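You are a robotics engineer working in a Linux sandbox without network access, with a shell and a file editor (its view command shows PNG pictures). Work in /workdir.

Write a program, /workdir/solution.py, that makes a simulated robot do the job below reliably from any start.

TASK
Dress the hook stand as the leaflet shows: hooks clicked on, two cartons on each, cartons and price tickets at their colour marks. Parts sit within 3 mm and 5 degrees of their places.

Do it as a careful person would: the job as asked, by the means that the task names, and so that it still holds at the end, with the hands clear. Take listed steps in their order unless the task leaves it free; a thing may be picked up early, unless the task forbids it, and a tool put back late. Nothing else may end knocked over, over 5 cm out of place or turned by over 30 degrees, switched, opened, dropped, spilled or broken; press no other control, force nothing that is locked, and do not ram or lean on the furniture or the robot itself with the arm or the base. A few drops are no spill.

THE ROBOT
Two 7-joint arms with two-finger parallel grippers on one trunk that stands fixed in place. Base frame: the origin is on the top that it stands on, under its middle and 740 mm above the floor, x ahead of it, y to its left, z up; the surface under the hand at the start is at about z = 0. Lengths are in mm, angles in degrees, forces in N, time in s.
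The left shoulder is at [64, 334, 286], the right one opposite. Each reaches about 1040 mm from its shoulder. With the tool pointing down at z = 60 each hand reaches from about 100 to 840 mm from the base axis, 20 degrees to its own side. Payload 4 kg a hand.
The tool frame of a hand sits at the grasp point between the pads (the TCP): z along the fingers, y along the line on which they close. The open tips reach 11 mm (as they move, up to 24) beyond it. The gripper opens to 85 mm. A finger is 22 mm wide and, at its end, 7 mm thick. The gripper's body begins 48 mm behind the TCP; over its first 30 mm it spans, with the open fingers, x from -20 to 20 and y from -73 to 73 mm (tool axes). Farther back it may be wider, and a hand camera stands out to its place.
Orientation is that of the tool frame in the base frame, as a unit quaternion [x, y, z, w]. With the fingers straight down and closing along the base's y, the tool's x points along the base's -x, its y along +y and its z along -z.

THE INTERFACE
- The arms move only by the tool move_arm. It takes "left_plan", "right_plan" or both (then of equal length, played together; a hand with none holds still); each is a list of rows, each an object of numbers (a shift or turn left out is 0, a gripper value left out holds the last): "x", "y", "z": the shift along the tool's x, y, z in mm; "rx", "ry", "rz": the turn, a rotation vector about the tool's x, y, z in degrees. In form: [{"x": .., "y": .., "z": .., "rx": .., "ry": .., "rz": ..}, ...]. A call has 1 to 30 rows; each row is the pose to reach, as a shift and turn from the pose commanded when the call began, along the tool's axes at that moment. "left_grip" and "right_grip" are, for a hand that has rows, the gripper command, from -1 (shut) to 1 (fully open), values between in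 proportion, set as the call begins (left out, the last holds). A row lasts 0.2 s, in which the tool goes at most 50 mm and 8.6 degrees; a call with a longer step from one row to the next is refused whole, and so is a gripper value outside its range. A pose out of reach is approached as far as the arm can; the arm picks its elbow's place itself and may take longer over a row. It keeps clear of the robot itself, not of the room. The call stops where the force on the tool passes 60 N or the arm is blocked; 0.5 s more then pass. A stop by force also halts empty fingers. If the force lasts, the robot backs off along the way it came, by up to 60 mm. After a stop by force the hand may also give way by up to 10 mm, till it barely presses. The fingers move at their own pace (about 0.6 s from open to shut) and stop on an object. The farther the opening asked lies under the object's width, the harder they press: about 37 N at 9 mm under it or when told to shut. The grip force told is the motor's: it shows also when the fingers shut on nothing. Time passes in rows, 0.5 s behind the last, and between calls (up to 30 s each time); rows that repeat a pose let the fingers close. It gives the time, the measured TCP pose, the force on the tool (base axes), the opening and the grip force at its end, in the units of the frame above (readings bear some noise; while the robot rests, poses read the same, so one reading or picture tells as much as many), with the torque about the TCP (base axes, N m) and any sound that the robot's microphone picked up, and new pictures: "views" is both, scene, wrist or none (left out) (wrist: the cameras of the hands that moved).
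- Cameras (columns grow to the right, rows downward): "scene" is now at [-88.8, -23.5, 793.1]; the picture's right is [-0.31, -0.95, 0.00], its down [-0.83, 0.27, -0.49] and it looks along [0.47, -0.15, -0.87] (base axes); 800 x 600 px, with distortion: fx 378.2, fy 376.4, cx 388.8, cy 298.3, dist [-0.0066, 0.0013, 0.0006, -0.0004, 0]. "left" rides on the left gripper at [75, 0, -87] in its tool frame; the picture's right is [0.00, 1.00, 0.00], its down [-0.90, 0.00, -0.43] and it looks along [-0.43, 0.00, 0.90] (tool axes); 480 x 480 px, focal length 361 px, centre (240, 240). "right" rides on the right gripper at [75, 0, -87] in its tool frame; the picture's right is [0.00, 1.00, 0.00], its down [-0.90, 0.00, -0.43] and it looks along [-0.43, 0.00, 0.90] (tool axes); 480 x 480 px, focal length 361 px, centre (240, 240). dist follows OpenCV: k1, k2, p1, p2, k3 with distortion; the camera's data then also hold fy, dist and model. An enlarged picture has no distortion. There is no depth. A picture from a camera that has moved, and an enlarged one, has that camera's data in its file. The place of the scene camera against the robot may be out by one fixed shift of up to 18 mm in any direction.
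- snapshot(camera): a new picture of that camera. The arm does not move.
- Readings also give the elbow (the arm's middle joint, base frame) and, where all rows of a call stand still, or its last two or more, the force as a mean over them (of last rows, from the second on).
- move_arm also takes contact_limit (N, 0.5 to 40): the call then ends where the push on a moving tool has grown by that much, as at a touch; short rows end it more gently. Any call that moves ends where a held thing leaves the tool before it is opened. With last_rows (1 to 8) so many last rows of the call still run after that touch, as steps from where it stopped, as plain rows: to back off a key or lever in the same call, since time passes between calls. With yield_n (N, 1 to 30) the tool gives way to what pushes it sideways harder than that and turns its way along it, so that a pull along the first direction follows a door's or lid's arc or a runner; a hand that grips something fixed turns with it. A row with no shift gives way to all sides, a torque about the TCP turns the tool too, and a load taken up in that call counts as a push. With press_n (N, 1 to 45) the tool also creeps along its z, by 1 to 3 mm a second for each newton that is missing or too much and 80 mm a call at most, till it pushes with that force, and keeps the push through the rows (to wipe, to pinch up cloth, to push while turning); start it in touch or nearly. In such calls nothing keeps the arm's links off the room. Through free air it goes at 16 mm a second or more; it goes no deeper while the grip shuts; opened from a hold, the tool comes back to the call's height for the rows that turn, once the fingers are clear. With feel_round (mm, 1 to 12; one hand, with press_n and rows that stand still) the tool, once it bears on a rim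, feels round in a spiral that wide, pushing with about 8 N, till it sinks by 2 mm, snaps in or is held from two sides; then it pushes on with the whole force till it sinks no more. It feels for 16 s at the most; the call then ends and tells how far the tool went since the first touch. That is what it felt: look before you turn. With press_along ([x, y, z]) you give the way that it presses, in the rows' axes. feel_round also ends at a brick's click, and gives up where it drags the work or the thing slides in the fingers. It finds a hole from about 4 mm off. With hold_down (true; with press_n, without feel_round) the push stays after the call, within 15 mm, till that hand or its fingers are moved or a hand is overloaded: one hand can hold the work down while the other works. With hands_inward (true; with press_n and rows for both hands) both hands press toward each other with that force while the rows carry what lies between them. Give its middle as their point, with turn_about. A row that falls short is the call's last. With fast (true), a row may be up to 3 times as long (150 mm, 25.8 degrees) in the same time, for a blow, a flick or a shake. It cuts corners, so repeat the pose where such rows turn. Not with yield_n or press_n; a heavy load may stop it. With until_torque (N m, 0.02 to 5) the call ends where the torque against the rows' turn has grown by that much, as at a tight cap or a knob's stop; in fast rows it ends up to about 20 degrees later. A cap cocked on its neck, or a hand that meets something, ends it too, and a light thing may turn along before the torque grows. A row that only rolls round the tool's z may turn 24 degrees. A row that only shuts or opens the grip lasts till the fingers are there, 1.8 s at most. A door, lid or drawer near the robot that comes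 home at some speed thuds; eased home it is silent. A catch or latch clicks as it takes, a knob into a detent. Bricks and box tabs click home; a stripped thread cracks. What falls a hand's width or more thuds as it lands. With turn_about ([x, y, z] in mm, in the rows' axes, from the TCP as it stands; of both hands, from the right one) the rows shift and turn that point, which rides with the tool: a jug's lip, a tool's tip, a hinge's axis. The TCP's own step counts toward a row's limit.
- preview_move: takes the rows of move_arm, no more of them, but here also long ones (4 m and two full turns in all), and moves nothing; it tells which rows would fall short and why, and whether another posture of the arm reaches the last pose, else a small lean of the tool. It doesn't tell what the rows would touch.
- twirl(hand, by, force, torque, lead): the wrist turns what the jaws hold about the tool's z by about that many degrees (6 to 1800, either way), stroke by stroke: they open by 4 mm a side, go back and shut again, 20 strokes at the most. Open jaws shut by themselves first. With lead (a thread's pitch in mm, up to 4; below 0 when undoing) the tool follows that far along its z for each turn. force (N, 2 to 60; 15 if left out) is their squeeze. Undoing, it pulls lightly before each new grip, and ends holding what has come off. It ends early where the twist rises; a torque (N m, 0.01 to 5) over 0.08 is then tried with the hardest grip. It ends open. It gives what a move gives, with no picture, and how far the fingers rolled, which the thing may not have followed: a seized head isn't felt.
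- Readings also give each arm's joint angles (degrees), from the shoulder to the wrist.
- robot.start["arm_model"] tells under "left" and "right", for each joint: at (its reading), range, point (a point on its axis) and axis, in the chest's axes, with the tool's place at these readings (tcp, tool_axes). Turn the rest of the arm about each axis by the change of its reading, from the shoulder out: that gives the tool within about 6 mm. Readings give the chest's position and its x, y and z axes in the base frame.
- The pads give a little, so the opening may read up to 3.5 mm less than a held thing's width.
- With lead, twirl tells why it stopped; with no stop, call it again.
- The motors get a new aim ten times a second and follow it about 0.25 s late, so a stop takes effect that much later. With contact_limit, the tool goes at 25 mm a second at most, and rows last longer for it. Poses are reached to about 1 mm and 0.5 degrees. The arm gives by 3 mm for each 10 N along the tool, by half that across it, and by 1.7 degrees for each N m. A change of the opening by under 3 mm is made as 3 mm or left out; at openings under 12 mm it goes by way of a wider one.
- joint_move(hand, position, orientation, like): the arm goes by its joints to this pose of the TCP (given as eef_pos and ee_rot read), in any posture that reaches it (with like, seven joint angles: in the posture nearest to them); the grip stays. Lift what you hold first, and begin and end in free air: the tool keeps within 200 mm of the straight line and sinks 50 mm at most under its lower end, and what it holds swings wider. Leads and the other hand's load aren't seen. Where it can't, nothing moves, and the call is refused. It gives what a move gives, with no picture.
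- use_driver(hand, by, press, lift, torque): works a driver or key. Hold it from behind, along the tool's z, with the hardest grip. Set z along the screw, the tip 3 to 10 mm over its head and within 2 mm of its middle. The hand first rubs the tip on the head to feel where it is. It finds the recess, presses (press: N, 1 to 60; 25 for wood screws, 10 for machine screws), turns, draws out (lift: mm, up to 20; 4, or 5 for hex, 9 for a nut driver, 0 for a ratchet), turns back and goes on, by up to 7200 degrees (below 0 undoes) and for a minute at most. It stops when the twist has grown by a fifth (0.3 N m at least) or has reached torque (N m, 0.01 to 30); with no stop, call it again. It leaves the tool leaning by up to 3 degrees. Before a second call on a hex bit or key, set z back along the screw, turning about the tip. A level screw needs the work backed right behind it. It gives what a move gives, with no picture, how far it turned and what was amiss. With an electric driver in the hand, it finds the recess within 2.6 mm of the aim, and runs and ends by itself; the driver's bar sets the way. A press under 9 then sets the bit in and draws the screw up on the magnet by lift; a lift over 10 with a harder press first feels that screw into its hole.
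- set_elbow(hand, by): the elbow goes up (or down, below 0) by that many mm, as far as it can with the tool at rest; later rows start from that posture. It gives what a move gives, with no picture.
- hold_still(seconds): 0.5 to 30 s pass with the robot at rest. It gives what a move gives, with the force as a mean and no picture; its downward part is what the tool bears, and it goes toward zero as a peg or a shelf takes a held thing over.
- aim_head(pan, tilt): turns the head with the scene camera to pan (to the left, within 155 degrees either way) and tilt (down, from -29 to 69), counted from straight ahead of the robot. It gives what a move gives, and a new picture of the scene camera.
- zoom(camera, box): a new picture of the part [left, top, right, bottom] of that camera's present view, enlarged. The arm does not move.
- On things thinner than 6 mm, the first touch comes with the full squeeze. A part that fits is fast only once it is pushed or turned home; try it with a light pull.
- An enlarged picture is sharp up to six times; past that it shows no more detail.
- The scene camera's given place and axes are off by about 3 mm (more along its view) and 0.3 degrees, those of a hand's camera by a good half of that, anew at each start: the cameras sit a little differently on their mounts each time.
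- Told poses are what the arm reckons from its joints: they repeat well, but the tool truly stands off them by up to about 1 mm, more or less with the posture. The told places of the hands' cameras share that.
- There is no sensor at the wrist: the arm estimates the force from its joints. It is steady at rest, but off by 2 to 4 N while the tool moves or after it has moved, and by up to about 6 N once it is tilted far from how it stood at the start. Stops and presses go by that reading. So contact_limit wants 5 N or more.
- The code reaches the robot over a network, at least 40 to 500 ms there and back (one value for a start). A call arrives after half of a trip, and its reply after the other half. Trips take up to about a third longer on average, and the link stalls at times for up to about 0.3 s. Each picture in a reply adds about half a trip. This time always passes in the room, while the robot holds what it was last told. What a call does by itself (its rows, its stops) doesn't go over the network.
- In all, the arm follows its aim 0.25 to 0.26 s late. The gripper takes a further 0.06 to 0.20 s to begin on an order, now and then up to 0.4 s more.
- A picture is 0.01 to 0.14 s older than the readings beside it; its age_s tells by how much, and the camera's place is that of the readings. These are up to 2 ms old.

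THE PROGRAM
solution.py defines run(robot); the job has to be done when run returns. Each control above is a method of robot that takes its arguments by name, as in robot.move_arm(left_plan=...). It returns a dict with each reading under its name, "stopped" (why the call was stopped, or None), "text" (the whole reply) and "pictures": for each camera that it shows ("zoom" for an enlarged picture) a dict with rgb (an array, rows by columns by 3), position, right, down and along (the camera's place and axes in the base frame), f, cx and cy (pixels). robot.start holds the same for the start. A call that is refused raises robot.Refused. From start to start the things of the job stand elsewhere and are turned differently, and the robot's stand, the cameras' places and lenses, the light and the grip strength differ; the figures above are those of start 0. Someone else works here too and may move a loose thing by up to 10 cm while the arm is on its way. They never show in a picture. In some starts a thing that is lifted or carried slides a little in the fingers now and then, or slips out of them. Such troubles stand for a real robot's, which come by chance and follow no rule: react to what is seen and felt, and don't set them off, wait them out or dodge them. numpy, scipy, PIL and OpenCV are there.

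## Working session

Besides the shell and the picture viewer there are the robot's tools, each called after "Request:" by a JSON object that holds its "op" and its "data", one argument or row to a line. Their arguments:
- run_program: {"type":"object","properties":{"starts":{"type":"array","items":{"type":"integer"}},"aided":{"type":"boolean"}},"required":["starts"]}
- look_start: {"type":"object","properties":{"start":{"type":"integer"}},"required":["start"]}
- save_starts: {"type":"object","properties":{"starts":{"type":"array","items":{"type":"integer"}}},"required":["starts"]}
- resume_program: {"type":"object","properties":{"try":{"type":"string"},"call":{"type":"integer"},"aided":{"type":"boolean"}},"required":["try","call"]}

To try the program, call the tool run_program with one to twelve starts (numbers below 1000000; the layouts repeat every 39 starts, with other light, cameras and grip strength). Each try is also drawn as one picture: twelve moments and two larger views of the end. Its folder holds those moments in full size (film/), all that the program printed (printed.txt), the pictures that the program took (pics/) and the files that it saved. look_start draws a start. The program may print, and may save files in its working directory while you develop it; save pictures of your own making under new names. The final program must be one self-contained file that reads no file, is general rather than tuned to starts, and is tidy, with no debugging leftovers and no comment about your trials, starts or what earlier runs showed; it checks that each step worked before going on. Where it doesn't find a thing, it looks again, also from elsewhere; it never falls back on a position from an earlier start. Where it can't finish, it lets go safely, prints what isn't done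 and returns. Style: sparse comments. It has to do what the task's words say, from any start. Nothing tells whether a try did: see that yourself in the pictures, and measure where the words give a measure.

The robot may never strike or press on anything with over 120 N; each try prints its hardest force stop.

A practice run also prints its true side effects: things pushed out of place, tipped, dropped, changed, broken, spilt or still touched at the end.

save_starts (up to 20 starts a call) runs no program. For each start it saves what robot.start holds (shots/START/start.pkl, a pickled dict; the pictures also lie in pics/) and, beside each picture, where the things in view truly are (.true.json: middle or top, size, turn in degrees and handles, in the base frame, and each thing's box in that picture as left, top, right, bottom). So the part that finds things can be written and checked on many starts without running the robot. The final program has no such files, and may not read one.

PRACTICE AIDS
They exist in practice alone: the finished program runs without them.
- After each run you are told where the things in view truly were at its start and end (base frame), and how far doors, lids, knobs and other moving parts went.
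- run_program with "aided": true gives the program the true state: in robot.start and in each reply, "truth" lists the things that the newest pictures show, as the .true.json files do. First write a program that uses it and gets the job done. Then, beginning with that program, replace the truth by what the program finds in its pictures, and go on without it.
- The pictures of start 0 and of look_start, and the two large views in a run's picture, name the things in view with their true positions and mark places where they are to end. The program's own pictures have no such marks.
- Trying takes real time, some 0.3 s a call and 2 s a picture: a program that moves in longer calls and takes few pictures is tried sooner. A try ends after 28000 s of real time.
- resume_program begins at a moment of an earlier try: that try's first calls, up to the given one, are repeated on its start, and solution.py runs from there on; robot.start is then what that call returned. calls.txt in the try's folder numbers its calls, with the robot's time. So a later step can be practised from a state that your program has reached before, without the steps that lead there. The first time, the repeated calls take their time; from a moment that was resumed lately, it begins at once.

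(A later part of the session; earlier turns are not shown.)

```bash
cd /workdir; awk '/hook at the yellow/{f=1} f' runs/025_start11/trace.txt | grep -v "travel\|stand \[" | cut -c1-190 | head -120
```

```text
[156  255.2] ===== hook at the yellow mark
[156  255.2] TROUBLE there is no way to take the part
[157  257.7] ===== hook at the yellow mark
[161  262.7] sweep [ 260. -420.   20.] 15
[163  264.6] study metal [ 251. -416.   39.] 5158
[165  269.0] study metal [ 251. -419.   24.] 1506
[167  273.3] study metal [ 247. -414.   20.] 990
[167  273.3]   try 284 0.59 [234.5, -410.5, 29.0, -24.6, 13.2, -176.8] [235.1, -410.2, 29.0, -26.0, 13.1, -179.3] [  0.76 385.     0.59]
[167  273.3]   try 284 0.42 [234.3, -414.6, 31.2, -26.7, 12.6, -147.3] [236.4, -412.4, 29.1, -28.9, 9.3, -147.8] [  0.63 403.     0.31]
[167  273.3]   try 284 0.42 [235.6, -403.5, 5.8, -28.8, 8.1, 14.9] [235.4, -406.8, 2.9, -27.3, 2.5, 9.4] [  0.57 408.     0.37]
[167  273.3]   try 284 0.37 [230.3, -420.6, 14.9, -19.1, 6.0, -84.7] [230.0, -420.8, 14.8, -18.6, 4.1, -91.8] [  0.55 376.     0.42]
[167  273.3]   try 284 0.36 [240.5, -398.1, 23.8, -27.4, 10.5, 108.9] [242.1, -397.7, 21.3, -27.9, 5.7, 116.0] [  0.56 394.     0.31]
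[167  273.3]   made out 284 metal [235.1, -410.2, 29.0, -26.0, 13.1, -179.3]
[167  273.3] TROUBLE there is no way to take the part
[168  277.9] ===== hook at the yellow mark
[170  283.0] sweep [ 260. -420.   20.] 15
[172  284.9] study metal [ 251. -416.   39.] 5280
[174  289.3] study metal [ 250. -418.   23.] 1451
[176  293.5] study metal [ 247. -413.   21.] 973
[176  293.5]   try 284 0.6 [236.2, -408.7, 29.6, -26.7, 14.3, 178.2] [235.1, -409.3, 27.9, -26.2, 12.9, 179.8] [  0.81 384.     0.61]
[176  293.5]   try 284 0.46 [233.9, -414.6, 31.0, -25.0, 12.3, -147.4] [235.8, -412.5, 29.2, -28.0, 9.8, -149.6] [  0.63 407.     0.33]
[176  293.5]   try 284 0.41 [235.9, -402.7, 5.3, -29.1, 6.3, 20.7] [235.5, -406.2, 3.3, -27.5, 2.5, 12.6] [  0.57 412.     0.34]
[176  293.5]   try 284 0.4 [239.3, -398.5, 28.3, -25.8, 14.0, 111.3] [237.5, -401.3, 29.7, -21.4, 14.5, 103.2] [  0.59 371.     0.33]
[176  293.5]   try 284 0.38 [232.7, -407.6, 2.1, -26.4, 5.4, -1.6] [234.8, -406.9, 2.4, -27.0, 2.6, 6.5] [  0.59 411.     0.36]
[176  293.5]   made out 284 metal [235.1, -409.3, 27.9, -26.2, 12.9, 179.8]
[176  293.5] TROUBLE there is no way to take the part
[177  297.7] ===== hook at the yellow mark
[179  302.8] sweep [ 260. -420.   20.] 15
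[181  304.7] study metal [ 251. -416.   37.] 5035
[183  308.9] study metal [ 250. -418.   24.] 1434
[186  314.4] study metal [ 246. -412.   20.] 994
[186  314.4]   try 284 0.59 [236.9, -409.8, 29.4, -26.3, 14.7, -178.2] [235.0, -409.7, 28.4, -26.2, 12.7, 179.6] [  0.81 385.     0.61]
[186  314.4]   try 284 0.47 [233.3, -414.2, 31.0, -25.2, 11.3, -150.1] [236.4, -412.7, 30.6, -29.0, 10.6, -144.4] [  0.67 417.     0.32]
[186  314.4]   try 284 0.42 [234.9, -403.4, 4.6, -28.6, 6.6, 18.1] [235.3, -405.7, 3.8, -27.9, 3.3, 12.7] [  0.56 411.     0.34]
[186  314.4]   try 284 0.39 [239.6, -399.4, 28.8, -25.6, 14.4, 109.8] [238.0, -401.0, 30.9, -22.2, 15.3, 104.4] [  0.6  372.     0.33]
[186  314.4]   try 284 0.39 [230.5, -421.2, 16.1, -18.4, 6.1, -90.8] [230.0, -421.3, 14.4, -18.4, 3.9, -91.7] [  0.57 374.     0.41]
[186  314.4]   made out 284 metal [235.0, -409.7, 28.4, -26.2, 12.7, 179.6]
[186  314.4] TROUBLE there is no way to take the part
[187  318.4] ===== hook at the yellow mark
[189  323.5] sweep [ 260. -420.   20.] 15
[191  325.4] study metal [ 250. -415.   39.] 5012
[193  329.5] study metal [ 251. -417.   23.] 1418
[196  334.7] study metal [ 246. -412.   21.] 939
[196  334.7]   try 284 0.55 [236.2, -410.8, 29.1, -26.0, 14.0, -177.2] [235.3, -409.8, 27.9, -25.8, 12.9, -179.3] [  0.76 386.     0.55]
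[196  334.7]   try 284 0.43 [236.2, -412.4, 33.0, -25.4, 17.0, -163.3] [235.3, -409.8, 27.9, -25.8, 12.9, -179.4] [  0.75 386.     0.55]
[196  334.7]   try 284 0.39 [233.7, -416.2, 28.0, -24.4, 8.5, -140.4] [236.4, -411.4, 28.1, -29.3, 7.1, -149.9] [  0.63 398.     0.36]
[196  334.7]   try 284 0.38 [235.3, -404.0, 6.1, -26.8, 7.7, 23.5] [236.2, -404.5, 5.7, -27.8, 5.6, 21.7] [  0.56 390.     0.32]
[196  334.7]   try 284 0.36 [232.0, -421.7, 17.1, -18.3, 5.9, -93.2] [231.2, -421.2, 15.6, -19.2, 4.5, -95.0] [  0.55 375.     0.42]
[196  334.7]   made out 284 metal [235.3, -409.8, 27.9, -25.8, 12.9, -179.3]
[196  334.7] TROUBLE there is no way to take the part
[197  338.6] ===== hook at the yellow mark
[199  343.7] sweep [ 260. -420.   20.] 15
[201  345.6] study metal [ 250. -415.   39.] 5356
[203  349.7] study metal [ 250. -417.   23.] 1412
[205  353.8] study metal [ 246. -412.   21.] 994
[205  353.8]   try 284 0.56 [235.6, -410.8, 29.5, -25.3, 14.3, -176.3] [235.3, -410.5, 28.9, -25.8, 13.1, -179.0] [  0.78 386.     0.59]
[205  353.8]   try 284 0.45 [233.3, -414.5, 30.9, -26.1, 11.8, -148.6] [235.9, -413.6, 30.0, -27.0, 10.0, -147.5] [  0.62 408.     0.32]
[205  353.8]   try 284 0.39 [235.8, -405.7, 4.8, -28.1, 5.4, 9.0] [235.7, -407.2, 2.8, -26.9, 1.5, 7.9] [  0.6  404.     0.35]
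[205  353.8]   try 284 0.38 [230.7, -421.1, 15.5, -18.2, 6.0, -84.7] [230.7, -420.9, 14.6, -18.4, 4.1, -89.7] [  0.55 373.     0.41]
[205  353.8]   try 284 0.37 [237.9, -398.1, 27.2, -25.7, 11.8, 106.4] [237.0, -402.0, 30.2, -20.2, 13.9, 104.2] [  0.6 375.    0.3]
[205  353.8]   made out 284 metal [235.3, -410.5, 28.9, -25.8, 13.1, -179.0]
[205  353.8] TROUBLE there is no way to take the part
[206  357.7] ===== hook at the yellow mark
[208  362.7] sweep [ 260. -420.   20.] 15
[210  364.8] study metal [ 250. -416.   37.] 5043
[212  369.0] study metal [ 250. -418.   24.] 1339
[215  374.3] study metal [ 246. -413.   21.] 912
[215  374.3]   try 284 0.58 [236.9, -408.8, 29.7, -27.8, 14.9, 178.7] [235.0, -409.8, 28.8, -26.0, 12.9, 179.7] [  0.78 384.     0.61]
[215  374.3]   try 284 0.45 [233.1, -413.9, 31.2, -25.8, 12.2, -148.4] [236.4, -412.6, 30.0, -28.9, 10.1, -146.5] [  0.66 403.     0.32]
[215  374.3]   try 284 0.39 [235.5, -402.9, 5.2, -28.6, 7.3, 19.5] [235.1, -406.2, 2.8, -27.5, 2.7, 11.1] [  0.59 410.     0.35]
[215  374.3]   try 284 0.34 [230.8, -420.1, 16.8, -19.4, 6.7, -90.2] [230.4, -420.5, 14.6, -19.3, 4.4, -92.2] [  0.55 374.     0.42]
[215  374.3]   try 284 0.34 [238.4, -398.2, 27.3, -25.7, 12.5, 112.9] [241.6, -398.7, 21.8, -27.0, 7.0, 111.0] [  0.55 381.     0.3 ]
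[215  374.3]   made out 284 metal [235.0, -409.8, 28.8, -26.0, 12.9, 179.7]
[215  374.3] TROUBLE there is no way to take the part
[216  378.3] ===== hook at the yellow mark
[218  383.4] sweep [ 260. -420.   20.] 15
[220  385.4] study metal [ 250. -414.   38.] 5012
[222  389.7] study metal [ 250. -416.   23.] 1378
[225  394.9] study metal [ 246. -413.   22.] 887
[225  394.9]   try 284 0.58 [236.5, -410.3, 29.2, -26.1, 13.8, -178.7] [235.2, -409.3, 28.0, -26.5, 12.7, 179.1] [  0.81 386.     0.57]
[225  394.9]   try 284 0.44 [232.5, -413.2, 30.7, -27.1, 11.8, -149.3] [236.2, -412.7, 30.2, -28.8, 10.1, -144.2] [  0.64 415.     0.32]
[225  394.9]   try 284 0.38 [234.9, -404.5, 5.1, -28.8, 5.6, 7.4] [235.7, -406.1, 2.8, -28.2, 2.0, 8.8] [  0.57 406.     0.36]
[225  394.9]   try 284 0.35 [239.8, -398.3, 25.4, -26.1, 11.3, 110.9] [240.6, -397.8, 18.9, -27.1, 3.7, 109.6] [  0.55 371.     0.29]
[225  394.9]   try 284 0.3 [230.9, -420.0, 15.0, -19.8, 6.1, -84.3] [230.7, -420.7, 14.9, -18.9, 4.2, -92.5] [  0.56 374.     0.39]
[225  394.9]   made out 284 metal [235.2, -409.3, 28.0, -26.5, 12.7, 179.1]
[225  394.9] TROUBLE there is no way to take the part
```

```bash
cd /workdir; grep -v "travel\|stand \[\|  try\|study\|found" runs/025_start11/trace.txt | awk -F'[][ ]+' '$2<=156' | cut -c1-170 | tail -48; UPTO=168 python3 dev/replay.py 025_start11 161 163 165 167
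```

```text
[ 52   94.7] plan fit metal [195.1, -460.5, -0.0, -11.9, 5.0, -0.1] 24.0 [0.0, 20.0, 180.0] (52, 2) None
[ 59  106.3]   part [195.3, -460.3, 0.2, -12.2, 5.0, -0.2] [  0.81 104.     0.69] 0.4
[ 61  112.2]   gap 29.9 34.0 [0.9 0.5]
[ 63  114.5]   ! stopped in row 4 (right hand): the held thing left the tool; the commanded pose is now the measured one []
[ 63  114.5] TROUBLE stopped in row 4 (right hand): the held thing left the tool; the commanded pose is now the measured one
[ 65  117.0] dropped [ 196. -460.    0.]
[ 65  117.0] ===== hook at the red mark
[ 70  123.9] sweep [ 200. -460.   20.] 15
[ 78  137.2]   made out 284 metal [234.8, -409.7, 29.0, -26.0, 13.0, 179.2]
[ 78  137.2] plan fit metal [252.7, 60.7, -0.2, -10.9, 5.0, -0.3] 24.0 [0.0, 20.0, 180.0] (52, 2) None
[ 83  145.2]   part [251.8, 60.3, -0.2, -10.9, 4.9, -0.9] [  0.8  108.     0.64] 1.0
[ 85  151.1]   gap 29.9 33.5 [0.5 0.2]
[ 87  153.8]   load False [-0.1, 0.2, 0.4, -0.5, -0.2, -0.0] [  0.94 132.     0.7 ] 1
[ 91  159.0]   load False [-0.0, 0.0, 0.1, -0.0, 0.2, 0.1] [  0.95 132.     0.74] 1
[ 92  160.1]   load False [0.1, -0.0, -0.0, 0.0, -0.2, -0.0] [  0.96 132.     0.78] 1
[ 92  160.1]   line up [-0.5, -0.0, -0.2, -0.2, -0.3, -0.1] 0.7
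[ 96  165.1]   examine hook at the red mark [0.2, 0.3, 1.4, -1.1, 0.0, 0.1] [  0.98 120.     0.75] 1
[ 97  167.6]   ! stopped in row 3 (right hand): the force on the tool changed by as much as was asked; the commanded pose now lies on the row's line, as far along as t ['
[ 97  167.6]   press [0.2, 0.4, -0.1, 0.1, 0.1, -0.1] [-0.7 -0.9 -1.1] ['snap']
[ 99  169.8] ===== hook at the green mark
[ 99  169.8] plan fit metal [342.7, -458.6, 1.0, 2.0, 5.0, -0.4] 12.2 [0.0, 42.5, 180.0] (40, 2) None
[101  172.5]   part [342.8, -458.7, 1.1, 1.4, 5.0, -0.3] [ 0.73 48.    0.69] 1.0
[104  180.2]   gap 29.9 34.1 [1.4 0.2]
[106  183.0]   load False [-0.3, 0.2, -1.0, -0.1, -0.1, 0.1] [  0.91 114.     0.6 ] 1
[108  185.5]   load False [0.1, -0.0, -0.0, -0.0, -0.2, 0.1] [  0.98 126.     0.78] 1
[109  186.6]   load False [-0.2, 0.0, -0.1, -0.0, 0.1, 0.1] [  0.98 126.     0.79] 1
[109  186.6]   line up [-0.3, 0.3, 0.1, -0.5, 0.3, -0.1] 0.6
[113  192.0]   examine hook at the green mark [0.0, 0.3, 0.9, -0.6, -0.1, -0.1] [  1.   120.     0.81] 1
[114  194.6]   ! stopped in row 3 (right hand): the force on the tool changed by as much as was asked; the commanded pose now lies on the row's line, as far along as t ['
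[114  194.6]   press [-0.2, 0.1, 0.1, -0.0, -0.2, -0.1] [ 1.  -0.2  0.5] ['snap']
[116  196.8] ===== hook at the blue mark
[116  196.8] plan shift metal [34.5, -467.0, 0.6, 32.6, 5.1, -0.3] 2.0 [-90.0, 32.0, 180.0] (36.3, 2) [109.2, -740.0, 0.6, -0.0, 5.0, 0.0]
[123  203.2]   part [35.2, -467.1, 0.2, 31.9, 4.8, 0.1] [  0.87 164.     0.79] 1.6
[125  209.2]   gap 14.3 33.9 [1.1 0.4]
[127  211.9]   load False [0.2, -0.1, 0.6, -0.0, 0.1, 0.4] [  0.86 144.     0.7 ] 1
[130  215.8]   load False [0.1, 0.7, -0.3, -0.0, -0.1, 0.1] [  0.99 147.     0.83] 1
[135  223.0] plan fit metal [109.6, -739.2, 0.5, 0.4, 4.9, 0.1] 24.0 [0.0, 20.0, 180.0] (52, 2) None
[137  226.4]   part [109.5, -739.6, 0.3, 0.7, 4.9, -0.1] [  0.83 104.     0.66] 0.6
[139  232.7]   gap 29.9 33.4 [1.2 0.2]
[141  235.4]   load False [0.4, 0.4, -1.2, -0.3, 2.3, -0.2] [  0.97 138.     0.78] 1
[148  244.4]   load False [-0.0, -0.1, 0.0, 0.1, 0.4, -0.2] [  0.99 138.     0.77] 1
[149  245.5]   load False [0.1, -0.0, -0.0, 0.0, -0.1, -0.2] [  0.98 139.     0.74] 1
[149  245.5]   line up [1.0, -0.0, -0.3, -0.3, -0.0, -0.1] 1.1
[153  250.5]   examine hook at the blue mark [-0.2, 0.2, 0.9, -0.7, 0.0, -0.1] [  1.   120.     0.78] 1
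[154  253.0]   ! stopped in row 3 (right hand): the force on the tool changed by as much as was asked; the commanded pose now lies on the row's line, as far along as t ['
[154  253.0]   press [-0.2, 0.1, 0.4, 0.1, 0.1, 0.0] [ 0.2 -2.5  2.9] ['snap']
[156  255.2] ===== hook at the yellow mark
[156  255.2] TROUBLE there is no way to take the part
replay ended: KeyboardInterrupt()
```

View /tmp/m.png

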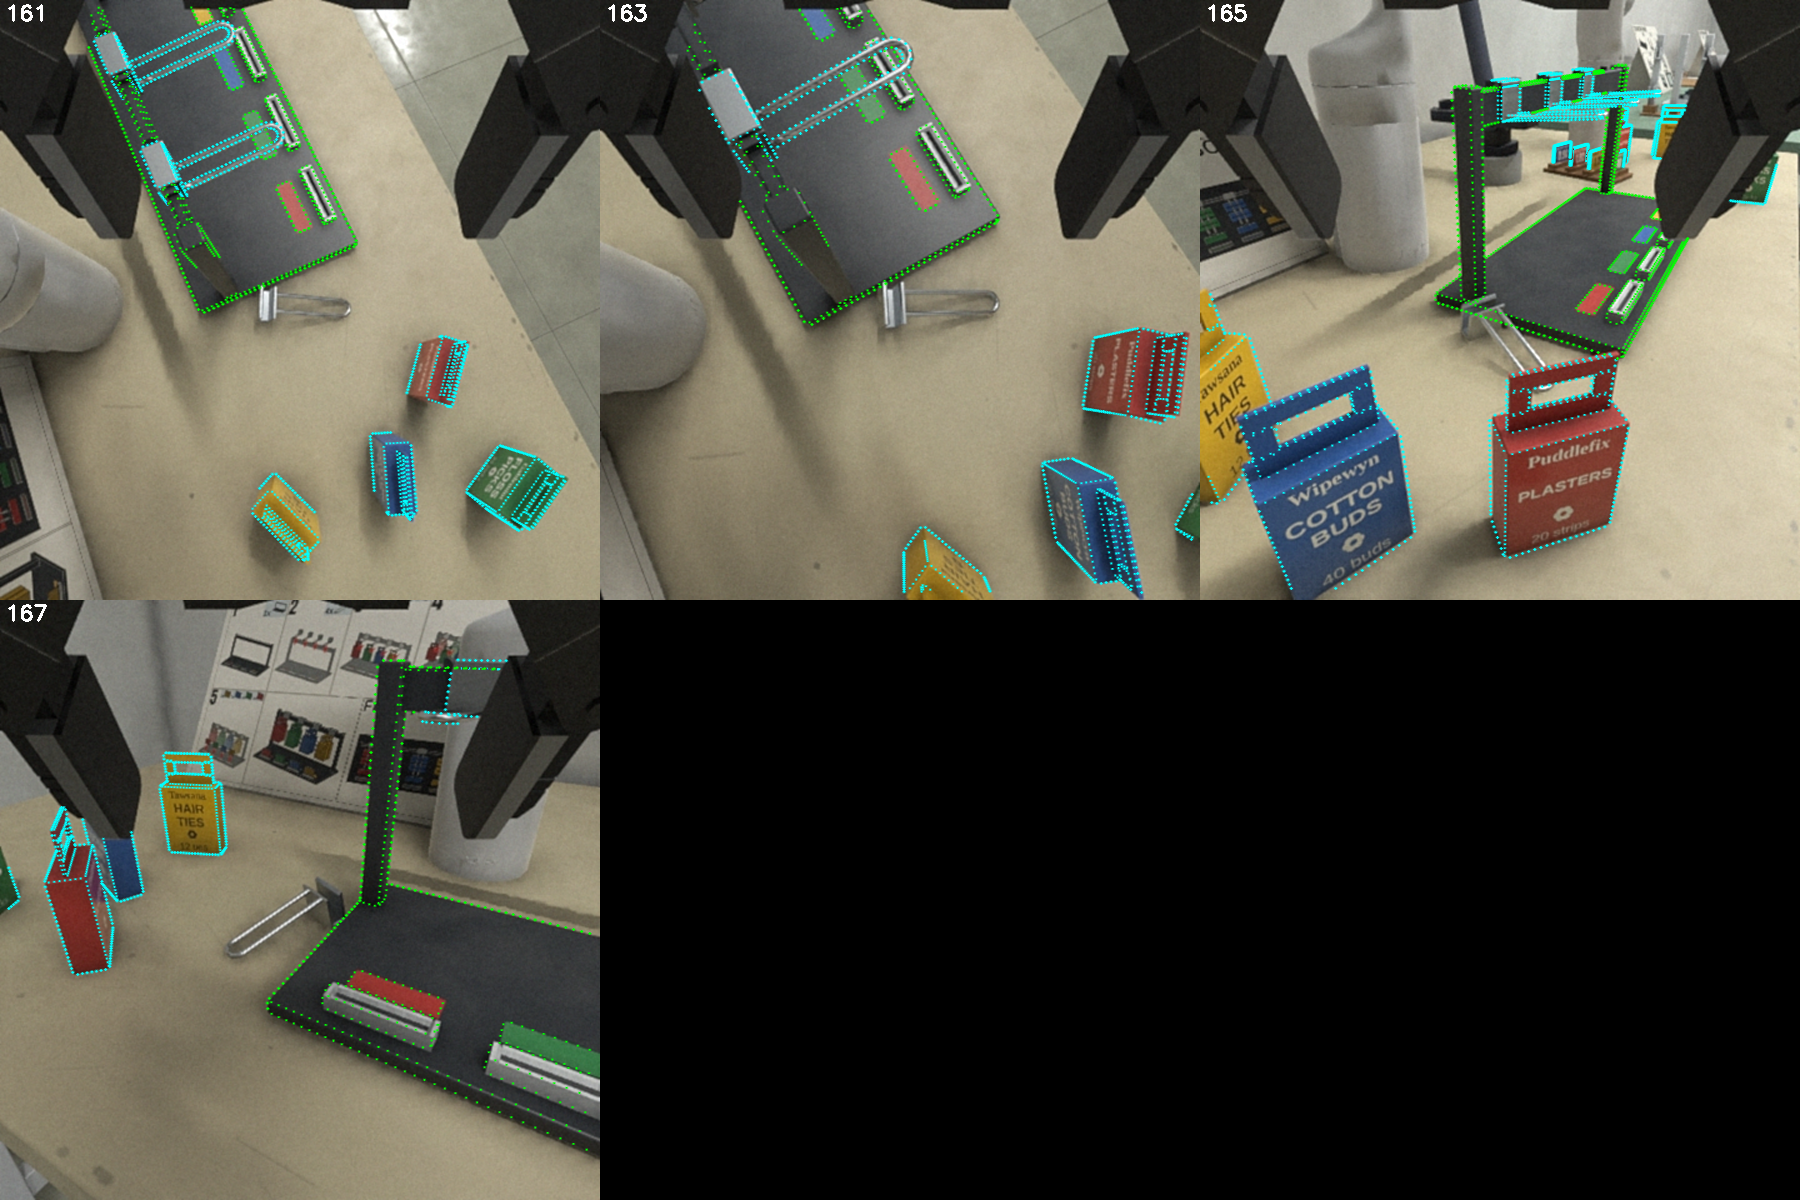

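```bash
cd /workdir && wc -l src/*.py && cat src/a_geom.py
```

```text
   358 src/a_geom.py
   371 src/b_sight.py
   156 src/c_arm.py
   401 src/d_world.py
   311 src/e_plan.py
   804 src/f_work.py
  2401 total
"""Dress the hook stand in the leaflet's order: hooks, back cartons, front cartons, tickets.

Lengths are in mm and angles in degrees; poses are 4 x 4 matrices in the base frame.
"""
import contextlib
import copy
import functools
import itertools
import math
import re
from collections import Counter, namedtuple

import cv2
import numpy as np
from scipy import ndimage
from scipy.spatial.transform import Rotation


class Trouble(Exception):
    """A step did not work out; the caller looks again and plans anew."""


class OutOfReach(Trouble):
    """The arm would not get along these rows, and hasn't begun them."""


# ---------------------------------------------------------------- geometry

def pose(x=0.0, y=0.0, z=0.0, yaw=0.0, pitch=0.0, roll=0.0):
    a, b, c = math.radians(yaw), math.radians(pitch), math.radians(roll)
    ca, sa, cb, sb, cc, sc = math.cos(a), math.sin(a), math.cos(b), math.sin(b), math.cos(c), math.sin(c)
    return np.array([[ca * cb, ca * sb * sc - sa * cc, ca * sb * cc + sa * sc, x],
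                     [sa * cb, sa * sb * sc + ca * cc, sa * sb * cc - ca * sc, y],
                     [-sb, cb * sc, cb * cc, z],
                     [0.0, 0.0, 0.0, 1.0]])


def frame(position, axes=np.eye(3)):
    M = np.eye(4)
    M[:3, :3], M[:3, 3] = axes, position
    return M


inv = np.linalg.inv


def carry(M, points):
    """Points taken through one pose or through a stack of poses."""
    points = np.asarray(points, float)
    shift = M[..., :3, 3] if points.ndim == 1 else M[..., None, :3, 3]
    return points @ np.swapaxes(M[..., :3, :3], -1, -2) + shift


def unit(v):
    return v / (np.linalg.norm(v, axis=-1, keepdims=True) + 1e-9)


def moved(M, shift):
    return frame(M[:3, 3] + shift, M[:3, :3])


def raised(M, dz):
    return moved(M, (0.0, 0.0, dz))


def heading(M):
    return math.degrees(math.atan2(M[1, 0], M[0, 0]))


def level(X, z):
    return pose(*X[:2, 3], z, heading(X))


def apart(A, B, at=(0.0, 0.0, 0.0)):
    """Distance (of the point `at`) and angle between two poses."""
    cosine = (np.trace(A[:3, :3].T @ B[:3, :3]) - 1) / 2
    return np.linalg.norm(carry(A, at) - carry(B, at)), math.degrees(math.acos(np.clip(cosine, -1, 1)))


def between(A, B, s):
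    turn = Rotation.from_matrix(A[:3, :3].T @ B[:3, :3]).as_rotvec()
    return frame(A[:3, 3] + s * (B[:3, 3] - A[:3, 3]), A[:3, :3] @ Rotation.from_rotvec(s * turn).as_matrix())


def line(A, B, step, turn=8.0):
    """Poses from A (left out) to B."""
    distance, angle = apart(A, B)
    n = max(1, math.ceil(distance / step), math.ceil(angle / turn))
    return [between(A, B, i / n) for i in range(1, n + 1)]


def box(xs, ys, zs, place=np.eye(4)):
    span = np.array([xs, ys, zs], float)
    return place @ frame(span.mean(1)), np.abs(span[:, 1] - span[:, 0]) / 2


ZENITH = np.array([0.0, 0.0, 1e7])


class Boxes:
    def __init__(self, boxes):
        boxes = list(boxes)
        self.frames = np.array([b[0] for b in boxes]).reshape(-1, 4, 4)
        self.halves = np.array([b[1] for b in boxes]).reshape(-1, 3)

    def __iter__(self):
        return zip(self.frames, self.halves)

    def at(self, X):
        return list(zip(X @ self.frames, self.halves))

    def local(self, points, pick=slice(None)):
        F = self.frames[pick]
        return (points[None] - F[:, None, :3, 3]) @ F[:, :3, :3]

    def clearance(self, centres, radii):
        """Smallest gap between any of these balls and any box."""
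        radii = np.broadcast_to(radii, centres.shape[:-1]).ravel()
        centres = centres.reshape(-1, 3)
        extent = (np.abs(self.frames[:, :3, :3]) @ self.halves[..., None])[..., 0]
        middle, gap = self.frames[:, :3, 3], 60.0
        low, high = (centres - radii[:, None]).min(0) - gap, (centres + radii[:, None]).max(0) + gap
        near = np.all((middle + extent > low) & (middle - extent < high), axis=1)
        if not near.any():
            return gap
        out = np.abs(self.local(centres, near)) - self.halves[near, None]
        distance = np.linalg.norm(np.maximum(out, 0), axis=2) + np.minimum(out.max(2), 0)
        return min(gap, float((distance - radii).min()))

    def entry(self, eye, points, grow=0.0):
        """Where each sight line, counted from 0 at the eye to 1 at its point, first meets a box."""
        if not len(self.frames) or not len(points):
            return np.full(len(points), np.inf)
        start = self.local(eye[None])
        way = self.local(points) - start
        way[np.abs(way) < 1e-9] = 1e-9
        half = self.halves[:, None] + grow
        a, b = (-half - start) / way, (half - start) / way
        enter, leave = np.minimum(a, b).max(2), np.maximum(a, b).min(2)
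        return np.where((enter < leave) & (leave > 0), enter, np.inf).min(0)

    def crossed(self, eye, points, until=1.0, grow=0.0):
        return self.entry(eye, points, grow) < until

    def heights(self, points):
        """How high the boxes stand over these spots."""
        return ZENITH[2] * (1 - self.entry(ZENITH, points * (1, 1, 0)))


# ---------------------------------------------------------------- the things

class Shape:
    """Boxes that bound a thing, and points along the edges by which a camera knows it."""

    def __init__(self, solid, drawn, middle, bevels=(), wire=None, step=3.0, rests=(), two_faced=False):
        self.solid, self.drawn = Boxes(solid), Boxes(drawn)
        self.middle = np.array(middle, float)
        self.twins = [pose(), pose(yaw=180)] if two_faced else [pose()]
        rows, inner = [], []
        for (F, half), bevel in itertools.zip_longest(self.drawn, bevels, fillvalue=0.0):
            ticks = [np.linspace(-0.75, 0.75, 2 + int(h / step / 2)) * h if h > 4 else [0] for h in half]
            inner += list(carry(F, list(itertools.product(*ticks))))
            for a in np.flatnonzero(half > 0.7 * step):
                b, c = (a + 1) % 3, (a + 2) % 3
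                n = max(2, round(2 * (half[a] - 1) / step))
                for sb, sc, t in itertools.product((-1, 1), (-1, 1), (np.arange(n) + 0.5) / n * 2 - 1):
                    p = np.zeros(3)
                    p[[a, b, c]] = t * (half[a] - 1), sb * half[b], sc * half[c]
                    rows.append([*carry(F, p), *F[:3, a], *(sb * F[:3, b]), *(sc * F[:3, c]), bevel, 0])
        if wire is not None:
            for (p, q), side in itertools.product(zip(wire, wire[1:]), (-1, 1)):
                rows.append([*((p + q) / 2), *unit(q - p), *np.zeros(6), WIRE, side])
        rows = np.array(rows)
        self.points, self.along, self.face_a, self.face_b = np.split(rows[:, :12], 4, axis=1)
        self.radius, self.side = rows[:, 12], rows[:, 13]
        self.hull, self.inner = self.points[::max(1, len(rows) // 70)], np.array(inner)
        self.rests = [self.laid(turn) for turn in rests]

    def laid(self, turn):
        """The thing so turned and lying on z = 0, its middle over the origin."""
        lowest = (carry(turn, self.points)[:, 2] - WIRE * np.abs(self.side)).min()
        x, y, _ = carry(turn, self.middle)
        return moved(turn, (-x, -y, -lowest))

    def is_level(self, X):
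        return any(rest[2, :3] @ X[2, :3] > 0.998 for rest in self.rests)

    def differs(self, A, B):
        """How far the thing's edges move from one pose to the other."""
        return min(np.linalg.norm(carry(A @ twin, self.hull) - carry(B, self.hull), axis=1).max() for twin in self.twins)


# Stand: origin on the table under the middle of the rail, x to its front.
STATIONS = (-129.0, -43.0, 43.0, 129.0)
PLATE, RAIL_TOP, HOOK_SEAT = 12.0, 175.0, 151.0
SLOT_X, SLOT_TOP = 118.0, 21.7
MARKS = [box((84, 100), (y - 27, y + 27), (PLATE - 1, PLATE + 0.05)) for y in STATIONS]
CARTON_X = (27.3, 55.3)
# Hook: origin under the middle of the clip, x along the loop.
WIRE, WIRE_SLOPE, HOOK_TIP = 2.0, 5.0, 85.0
LOOP = pose(7.15, 0, 2.0, pitch=-WIRE_SLOPE)
# Carton and ticket: origin under their middle, x through their faces.
EYE_LOW, EYE_TOP = 78.0, 89.0
COLOURS = ("red", "green", "blue", "yellow")


def make_stand():
    body = [box((-35, 135), (-190, 190), (1.2, PLATE)), box((-4, 4), (-172, 172), (HOOK_SEAT - 0.3, RAIL_TOP - 1.7))]
    body += [box((-8, 8), (172 * s, 188 * s), (PLATE, 178)) for s in (-1, 1)]
    body += [box((SLOT_X - 6, SLOT_X + 6), (y - 30.2, y + 30.2), (PLATE, SLOT_TOP)) for y in STATIONS]
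    body += [box((-2.5, 2.5), (-172, 172), (RAIL_TOP - 3, RAIL_TOP - 0.3))]
    ribs = [box((-4, 4), (y + 15.8 * s, y + 21.8 * s), (RAIL_TOP - 2, RAIL_TOP + 5)) for y in STATIONS for s in (-1, 1)]
    return Shape(body + ribs, body + MARKS, (60, 0, 60), bevels=(3, 0, 2, 2), step=5.0)


def make_hook():
    clip = [box((4.15 * s, 7.15 * s), (-15, 15), (0, 24)) for s in (-1, 1)] + [box((-7.15, 7.15), (-15, 15), (24, 28))]
    side = np.linspace(1, 68, 23)
    bend = np.radians(np.linspace(-90, 90, 9)[1:-1])
    wire = [(s, -8, 0) for s in side] + [(68 + 8 * math.cos(a), 8 * math.sin(a), 0) for a in bend]
    wire += [(s, 8, 0) for s in side[::-1]]
    loop = [box((0, 74), (6 * s, 10 * s), (-2, 2), LOOP) for s in (-1, 1)] + [box((73, 78), (-8, 8), (-2, 2), LOOP)]
    rests = [pose(pitch=WIRE_SLOPE), pose(pitch=-90), pose(pitch=4, roll=90), pose(pitch=4, roll=-90),
             pose(roll=180), pose(pitch=13, roll=180)]
    return Shape(clip + loop, clip, (30, 0, 10), bevels=(0, 0, 1), wire=carry(LOOP, wire), rests=rests)


def make_carton():
    body, tab = box((-11, 11), (-27, 27), (0, 68)), (-0.7, 0.7)
    rim = [box(tab, (-23, 23), (68, EYE_LOW)), box(tab, (-23, 23), (EYE_TOP, 97))]
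    rim += [box(tab, (14 * s, 23 * s), (EYE_LOW - 1, EYE_TOP + 1)) for s in (-1, 1)]
    return Shape([body, box(tab, (-23, 23), (68, 97))], [body] + rim, (0, 0, 45),
                 rests=[pose(), pose(pitch=-90), pose(roll=90)], two_faced=True)


def make_ticket():
    card = [box((-1.5, 1.5), (-25, 25), (0, 38))]
    return Shape(card, card, (0, 0, 19), step=2.0, rests=[pose(), pose(pitch=-90)], two_faced=True)


STAND, HOOK, CARTON, TICKET = make_stand(), make_hook(), make_carton(), make_ticket()
RACK_FLOOR, RACK_TOP = 8.0, 17.0
TABLE = box((-3000, 3000), (-3000, 3000), (-100, 0))
POCKET = Boxes([box((-6, 6), (-30, 30), (0, RACK_TOP)), box((-20, 20), (-33, 33), (0, RACK_FLOOR - 1))])


# ---------------------------------------------------------------- the hand

FULL_GAP = 85.0
CAMERA = frame((75, 0, -87), np.array([[0, 1, 0], [-0.9023, 0, -0.4311], [-0.4311, 0, 0.9023]]).T)
CAMERA_SQUINT = 25.54
HIGH = 420.0


def tip_reach(gap):
    """How far the finger tips stand beyond the TCP at this opening."""
    return math.sqrt(57.5 ** 2 - (gap / 2 - 5.7) ** 2) - 33.0


@functools.lru_cache(maxsize=64)
def hand_balls(gap):
    """Balls (x, y, z, radius in the tool frame) that fill the gripper, its camera and the wrist."""
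    g, t = gap / 2, tip_reach(gap)
    knuckle = np.array([np.interp(gap, (0, 34, 58, 85), (56, 61, 62.5, 62)),
                        np.interp(gap, (0, 34, 58, 85), (-61, -70, -77, -87))])
    heel, outer, root = np.array([g + 7.5, t - 43]), np.array([g + 25.5, t - 50]), np.array([13.0, -78.0])
    finger = [(x, g + 3.6, t - 3.5 - z, 3.6) for x in (-7.5, -2.5, 2.5, 7.5) for z in range(0, 31, 6)]
    finger += [(x, g + 8, t - z, 5.5) for x in (-3, 3) for z in (10, 18, 26, 34)]
    for a, b, n, xs in ((heel, outer, 2, (-7, 7)), (outer, knuckle, 6, (-7, 7)), (heel, root, 5, (-13, 0, 13))):
        finger += [(x, *(a + (b - a) * s), 7.0) for x in xs for s in np.linspace(0, 1, n + 1)[:n + (b is knuckle)]]
    finger += [(0, 10, -63, 15), (0, 23, -80, 20), (0, 48, -80, 9), (56, 11, -149, 17), (56, 33, -149, 17)]
    body = [(0, 0, -z, 40) for z in (120, 150, 185, 220)] + [(0, 0, -z, 48) for z in (265, 309)]
    body += [(-42, 0, -92, 19), (-42, 0, -112, 19), (81, 0, -100, 21), (48, 0, -118, 9), (62, 0, -112, 9)]
    finger = np.array(finger)
    return np.vstack([finger, finger * (1, -1, 1, 1), body])


def looking(target, distance, side, slant):
    """Tool pose whose camera sees the target from the heading `side`, `slant` away from straight above."""
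    R = pose(yaw=side, pitch=slant - CAMERA_SQUINT, roll=180)
    return moved(R, np.array(target, float) - carry(R @ CAMERA, (0, 0, distance)))


class Reach:
    """The arm with its elbow up: joint angles, room to the joint limits and where the links lie."""

    def __init__(self, model, chest):
        points = np.array(model["point"]) + chest
        self.shoulder = np.array([points[0, 0], points[0, 1], points[1, 2]])
        self.upper = np.linalg.norm(points[3] - points[1])
        self.fore = np.linalg.norm(points[5] - points[3])
        self.hand = np.linalg.norm(np.array(model["tcp"]) + chest - points[5])
        self.sense = np.sign(model["axis"][0][2])
        self.home = pose(self.shoulder[0] + 360, self.shoulder[1], HIGH, roll=180)

    def wrist(self, tools):
        return tools[..., :3, 3] - self.hand * tools[..., :3, 2]

    def solve(self, tools):
        tools = np.reshape(tools, (-1, 4, 4))
        w = self.wrist(tools) - self.shoulder
        out, d = np.hypot(w[:, 0], w[:, 1]), np.linalg.norm(w, axis=1)
        swing = np.arctan2(w[:, 1], w[:, 0])
        bend = np.arccos(np.clip((d ** 2 - self.upper ** 2 - self.fore ** 2) / (2 * self.upper * self.fore), -1, 1))
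        lift = np.arctan2(out, w[:, 2]) - np.arctan2(self.fore * np.sin(bend), self.upper + self.fore * np.cos(bend))
        forearm = Rotation.from_euler("ZY", np.stack([swing, lift + bend], 1)).as_matrix()
        Q = np.swapaxes(forearm, 1, 2) @ tools[:, :3, :3]
        twist, nod = np.arctan2(Q[:, 1, 2], Q[:, 0, 2]), np.arccos(np.clip(Q[:, 2, 2], -1, 1))
        spin = np.arctan2(-Q[:, 2, 1], Q[:, 2, 0])
        s = self.sense
        q = np.degrees(np.stack([s * swing, lift, 0 * lift, bend, -s * twist, nod, -s * spin], 1))
        room = np.min([150 - np.abs(q[:, 0]), q[:, 1] + 30, (q[:, 3] - 18) / 2, (143 - q[:, 3]) * 2.5,
                       110 - np.abs(q[:, 4]), q[:, 5] - 14, (112 - q[:, 5]) * 1.5, (166 - np.abs(q[:, 6])) / 2,
                       (out - 120) / 4], axis=0)
        elbow = self.shoulder + self.upper * np.stack(
            [np.sin(lift) * np.cos(swing), np.sin(lift) * np.sin(swing), np.cos(lift)], 1)
        return q, room, elbow

    def room(self, tools):
        return float(self.solve(tools)[1].min())

    def lean(self, tools):
        """The upper arm's least angle from upright. Far below zero, the arm tends to wind up as it swings."""
        return float(self.solve(tools)[0][:, 1].min())

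    def links(self, tools):
        elbow = self.solve(tools)[2][:, None]
        wrist = self.wrist(np.reshape(tools, (-1, 4, 4)))[:, None]
        s = np.linspace(0, 1, 5)[None, :, None]
        return np.concatenate([wrist + (elbow - wrist) * s, elbow + (self.shoulder - elbow) * s[:, 1:3]], axis=1)

    def split(self, tool):
        """The tool's turn as tilt and spin against the direction in which the arm points."""
        w = self.wrist(tool) - self.shoulder
        R = (pose(yaw=math.degrees(math.atan2(w[1], w[0])), roll=180)[:3, :3]).T @ tool[:3, :3]
        axis = np.cross((0, 0, 1), R[:, 2])
        tilt = unit(axis) * math.atan2(np.linalg.norm(axis), R[2, 2])
        rest = Rotation.from_rotvec(tilt).as_matrix().T @ R
        return np.append(tilt, math.atan2(rest[1, 0], rest[0, 0]))

    def arc(self, A, B, height, slope, bulge):
        """Poses from A to B: up to `height` at `slope`, the wrist bulging aside, the spin never wrapping."""
        a, b = self.wrist(A)[:2], self.wrist(B)[:2]
        from_turn, to_turn = self.split(A), self.split(B)
        length = np.linalg.norm(b - a)
        run = max(length, np.linalg.norm((B - A)[:2, 3]), 30.0)
        n = math.ceil(max(run / 25, np.degrees(np.linalg.norm(to_turn - from_turn)) / 8, 3))
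        s = np.linspace(0, 1, n + 1)
        aside = unit(np.array([a[1] - b[1], b[0] - a[0]]))
        xy = a + np.outer(s, b - a) + np.outer(bulge * np.sin(np.pi * s), aside)
        turn = from_turn + np.outer(s, to_turn - from_turn)
        out = xy - self.shoulder[:2]
        R = (Rotation.from_euler("ZX", np.stack([np.arctan2(out[:, 1], out[:, 0]), 0 * s + np.pi], 1))
             * Rotation.from_rotvec(turn[:, :3]) * Rotation.from_rotvec(np.outer(turn[:, 3], (0, 0, 1)))).as_matrix()
        z = np.minimum(height, np.minimum(A[2, 3] + slope * (run * s + 5), B[2, 3] + slope * (run * (1 - s) + 5)))
        z = np.maximum(z, A[2, 3] + s * (B[2, 3] - A[2, 3]))
        way = [frame((*(p + self.hand * r[:2, 2]), h), r) for p, r, h in zip(xy, R, z)]
        return np.array([M for P, Q in zip([A] + way, way + [B]) for M in line(P, Q, 30, 12)])
```

```bash
cd /workdir && cat src/c_arm.py
```

```text
# ---------------------------------------------------------------- moving

STRIDE = 45.0


def paced(way, step, reach, turn=8.0):
    """The way cut into equal rows, its first pose left out."""
    swings = np.abs(np.diff(np.unwrap(reach.solve(np.array(way))[0][:, 0], period=360)))
    costs = [max(d / step, a / turn, s / turn, 1e-6) for (d, a), s in zip(map(apart, way, way[1:]), swings)]
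    marks = np.concatenate([[0], np.cumsum(costs)])
    places = np.interp(np.linspace(0, marks[-1], math.ceil(marks[-1]) + 1)[1:], marks, range(len(way)))
    return [between(way[int(s)], way[min(int(s) + 1, len(way) - 1)], s % 1) for s in places]


class Arm:
    """Sends one arm its rows, keeps track of its tool and of where it was at each sound, and takes its pictures."""

    def __init__(self, robot, side):
        self.robot, self.side = robot, side
        self.reach = Reach(robot.start["arm_model"][side], np.array(robot.start["chest position"]))
        self.seats, self.trim, self.mount, self.view = [], np.eye(4), CAMERA, None
        self.heard = {}
        self.take_in(robot.start)
        self.aim = self.tool

    def take_in(self, reply):
        self.reply = reply
        self.tool = frame(self.read("eef_pos"), Rotation.from_quat(self.read("ee_rot")).as_matrix())
        self.gap = float(self.read("finger_gap"))

    def read(self, name):
        return np.array(self.reply[f"{self.side}_{name}"], float)

    def call(self, control, **arguments):
        try:
            self.take_in(getattr(self.robot, control)(**arguments))
        except self.robot.Refused as refusal:
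            raise Trouble(str(refusal)) from refusal
        for sounds in re.findall(r"^heard(.*)", self.reply["text"], re.MULTILINE):
            self.heard.update(dict.fromkeys(re.findall(r"\w+", sounds), self.tool[:3, 3]))
        self.aim = self.tool

    def holding(self):
        return self.read("finger_force") > 4 and self.gap > 1.2

    def develop(self):
        """The camera's place is told more finely than the tool's, so the tool is taken from it."""
        picture = self.reply["pictures"][self.side]
        camera = camera_of(picture)
        seat = inv(CAMERA) @ inv(self.tool) @ camera
        self.seats.append([*seat[:3, 3], *Rotation.from_matrix(seat[:3, :3]).as_rotvec(degrees=True)])
        self.mount = CAMERA @ twist(np.mean(self.seats, axis=0)) @ self.trim
        camera = camera @ self.trim
        self.aim = self.tool = camera @ inv(self.mount)
        self.view = View(picture, camera, self.view and self.view.balance, self.fingers_at(self.tool, self.gap))
        return self.view

    @staticmethod
    def fingers_at(tool, gap):
        balls = hand_balls(round(gap, 1))
        balls = balls[balls[:, 2] > -90]
        return np.column_stack([carry(tool, balls[:, :3]), balls[:, 3]])

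    def foresee(self, tool):
        """The geometry of the view that the camera would have there."""
        view = copy.copy(self.view)
        view.camera, view.hand = tool @ self.mount, self.fingers_at(tool, FULL_GAP)
        return view

    def rows(self, legs, step):
        rows = []
        for leg in legs:
            last = rows[-1] if rows else self.aim
            rows += rows[-1:] + paced([last, *np.reshape(leg, (-1, 4, 4))], step, self.reach)
        return rows

    def send(self, rows, opening=None, look=False, touch=None, preview=False):
        order = {f"{self.side}_plan": [self.row(M) for M in rows]}
        if preview and "fall short" in (text := self.robot.preview_move(**order)["text"]):
            note("  preview", text)
            raise OutOfReach(text)
        if opening is not None:
            order[f"{self.side}_grip"] = float(np.clip(2 * opening / FULL_GAP - 1, -1, 1))
        if touch is not None:
            order["contact_limit"] = touch
        self.call("move_arm", views="wrist" if look else "none", **order)
        stopped = self.reply["stopped"]
        if stopped and touch is not None and "as was asked" in stopped:
            return True
        if stopped:
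            raise Trouble(stopped)
        self.aim = rows[-1]
        if look:
            self.develop()
        return False

    def go(self, *legs, step=STRIDE, opening=None, look=False, touch=None):
        """Go along the legs, each a pose or a way. Tells whether a touch of `touch` N ended the move."""
        rows = self.rows(legs, step)
        rows += rows[-1:] * (look and touch is None)
        chunks = np.array_split(np.array(rows), math.ceil(len(rows) / 30))
        return any(self.send(chunk, opening, look and chunk is chunks[-1], touch) for chunk in chunks)

    def fly(self, arcs, opening):
        """Go along arcs through free air and take a picture. A swing twists the upper arm, the more so the
        more upright it stands, so long ones are cut into stages."""
        rows = self.rows(arcs, STRIDE)
        q = self.reach.solve(np.array([self.aim, *rows]))[0]
        twist = np.abs(np.diff(np.unwrap(q[:, 0], period=360))) * np.interp(q[1:, 1], (0, 25), (1.2, 0.5))
        spent = np.cumsum(np.maximum(twist / 50, 1 / 27))
        ends = np.searchsorted(spent, np.linspace(0, spent[-1], math.ceil(spent[-1]) + 1)[1:-1])
        stages = np.split(np.array(rows + rows[-1:]), ends)
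        for stage in stages:
            self.send(stage, opening, stage is stages[-1], preview=True)
            self.raise_elbow()

    def row(self, M):
        step = inv(self.aim) @ M
        values = [*step[:3, 3], *Rotation.from_matrix(step[:3, :3]).as_rotvec(degrees=True)]
        return dict(zip(("x", "y", "z", "rx", "ry", "rz"), map(float, values)))

    def fingers(self, opening):
        self.go(self.aim, opening=opening)

    def joint_move(self, M):
        """Go by the joints to this pose, with the elbow up; false if that is refused."""
        with contextlib.suppress(Trouble):
            self.call("joint_move", hand=self.side, position=M[:3, 3].tolist(), like=self.reach.solve(M)[0][0].tolist(),
                      orientation=Rotation.from_matrix(M[:3, :3]).as_quat().tolist())
            return True
        return False

    def fold(self, M):
        for _ in range(4):
            if self.joint_move(M):
                return
            self.send(self.rows([moved(self.tool, (M - self.tool)[:3, 3] / 4)], STRIDE), preview=True)
        raise Trouble(f"the {self.side} arm can't change its posture")

    def raise_elbow(self):
        """Undo the upper arm's twist with the tool at rest. Near upright, the elbow's height doesn't tell it."""
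        q, _, elbow = self.reach.solve(self.tool)
        twist = abs(self.read("joint angles")[2])
        if q[0, 1] < 12 and 35 < twist < 100:
            self.joint_move(self.tool)
        elif twist > 35 or np.linalg.norm(elbow[0] - self.read("elbow")) > 70:
            self.call("set_elbow", hand=self.side, by=200)

    def straighten(self):
        """Back to the posture for which moves are planned."""
        if np.abs(self.read("joint angles") - self.reach.solve(self.tool)[0]).max() > 90:
            self.send(self.rows([raised(self.tool, max(10.0, HIGH - self.tool[2, 3]))], STRIDE), preview=True)
            self.fold(self.reach.home)

    def wait(self):
        self.call("hold_still", seconds=1.0)
```

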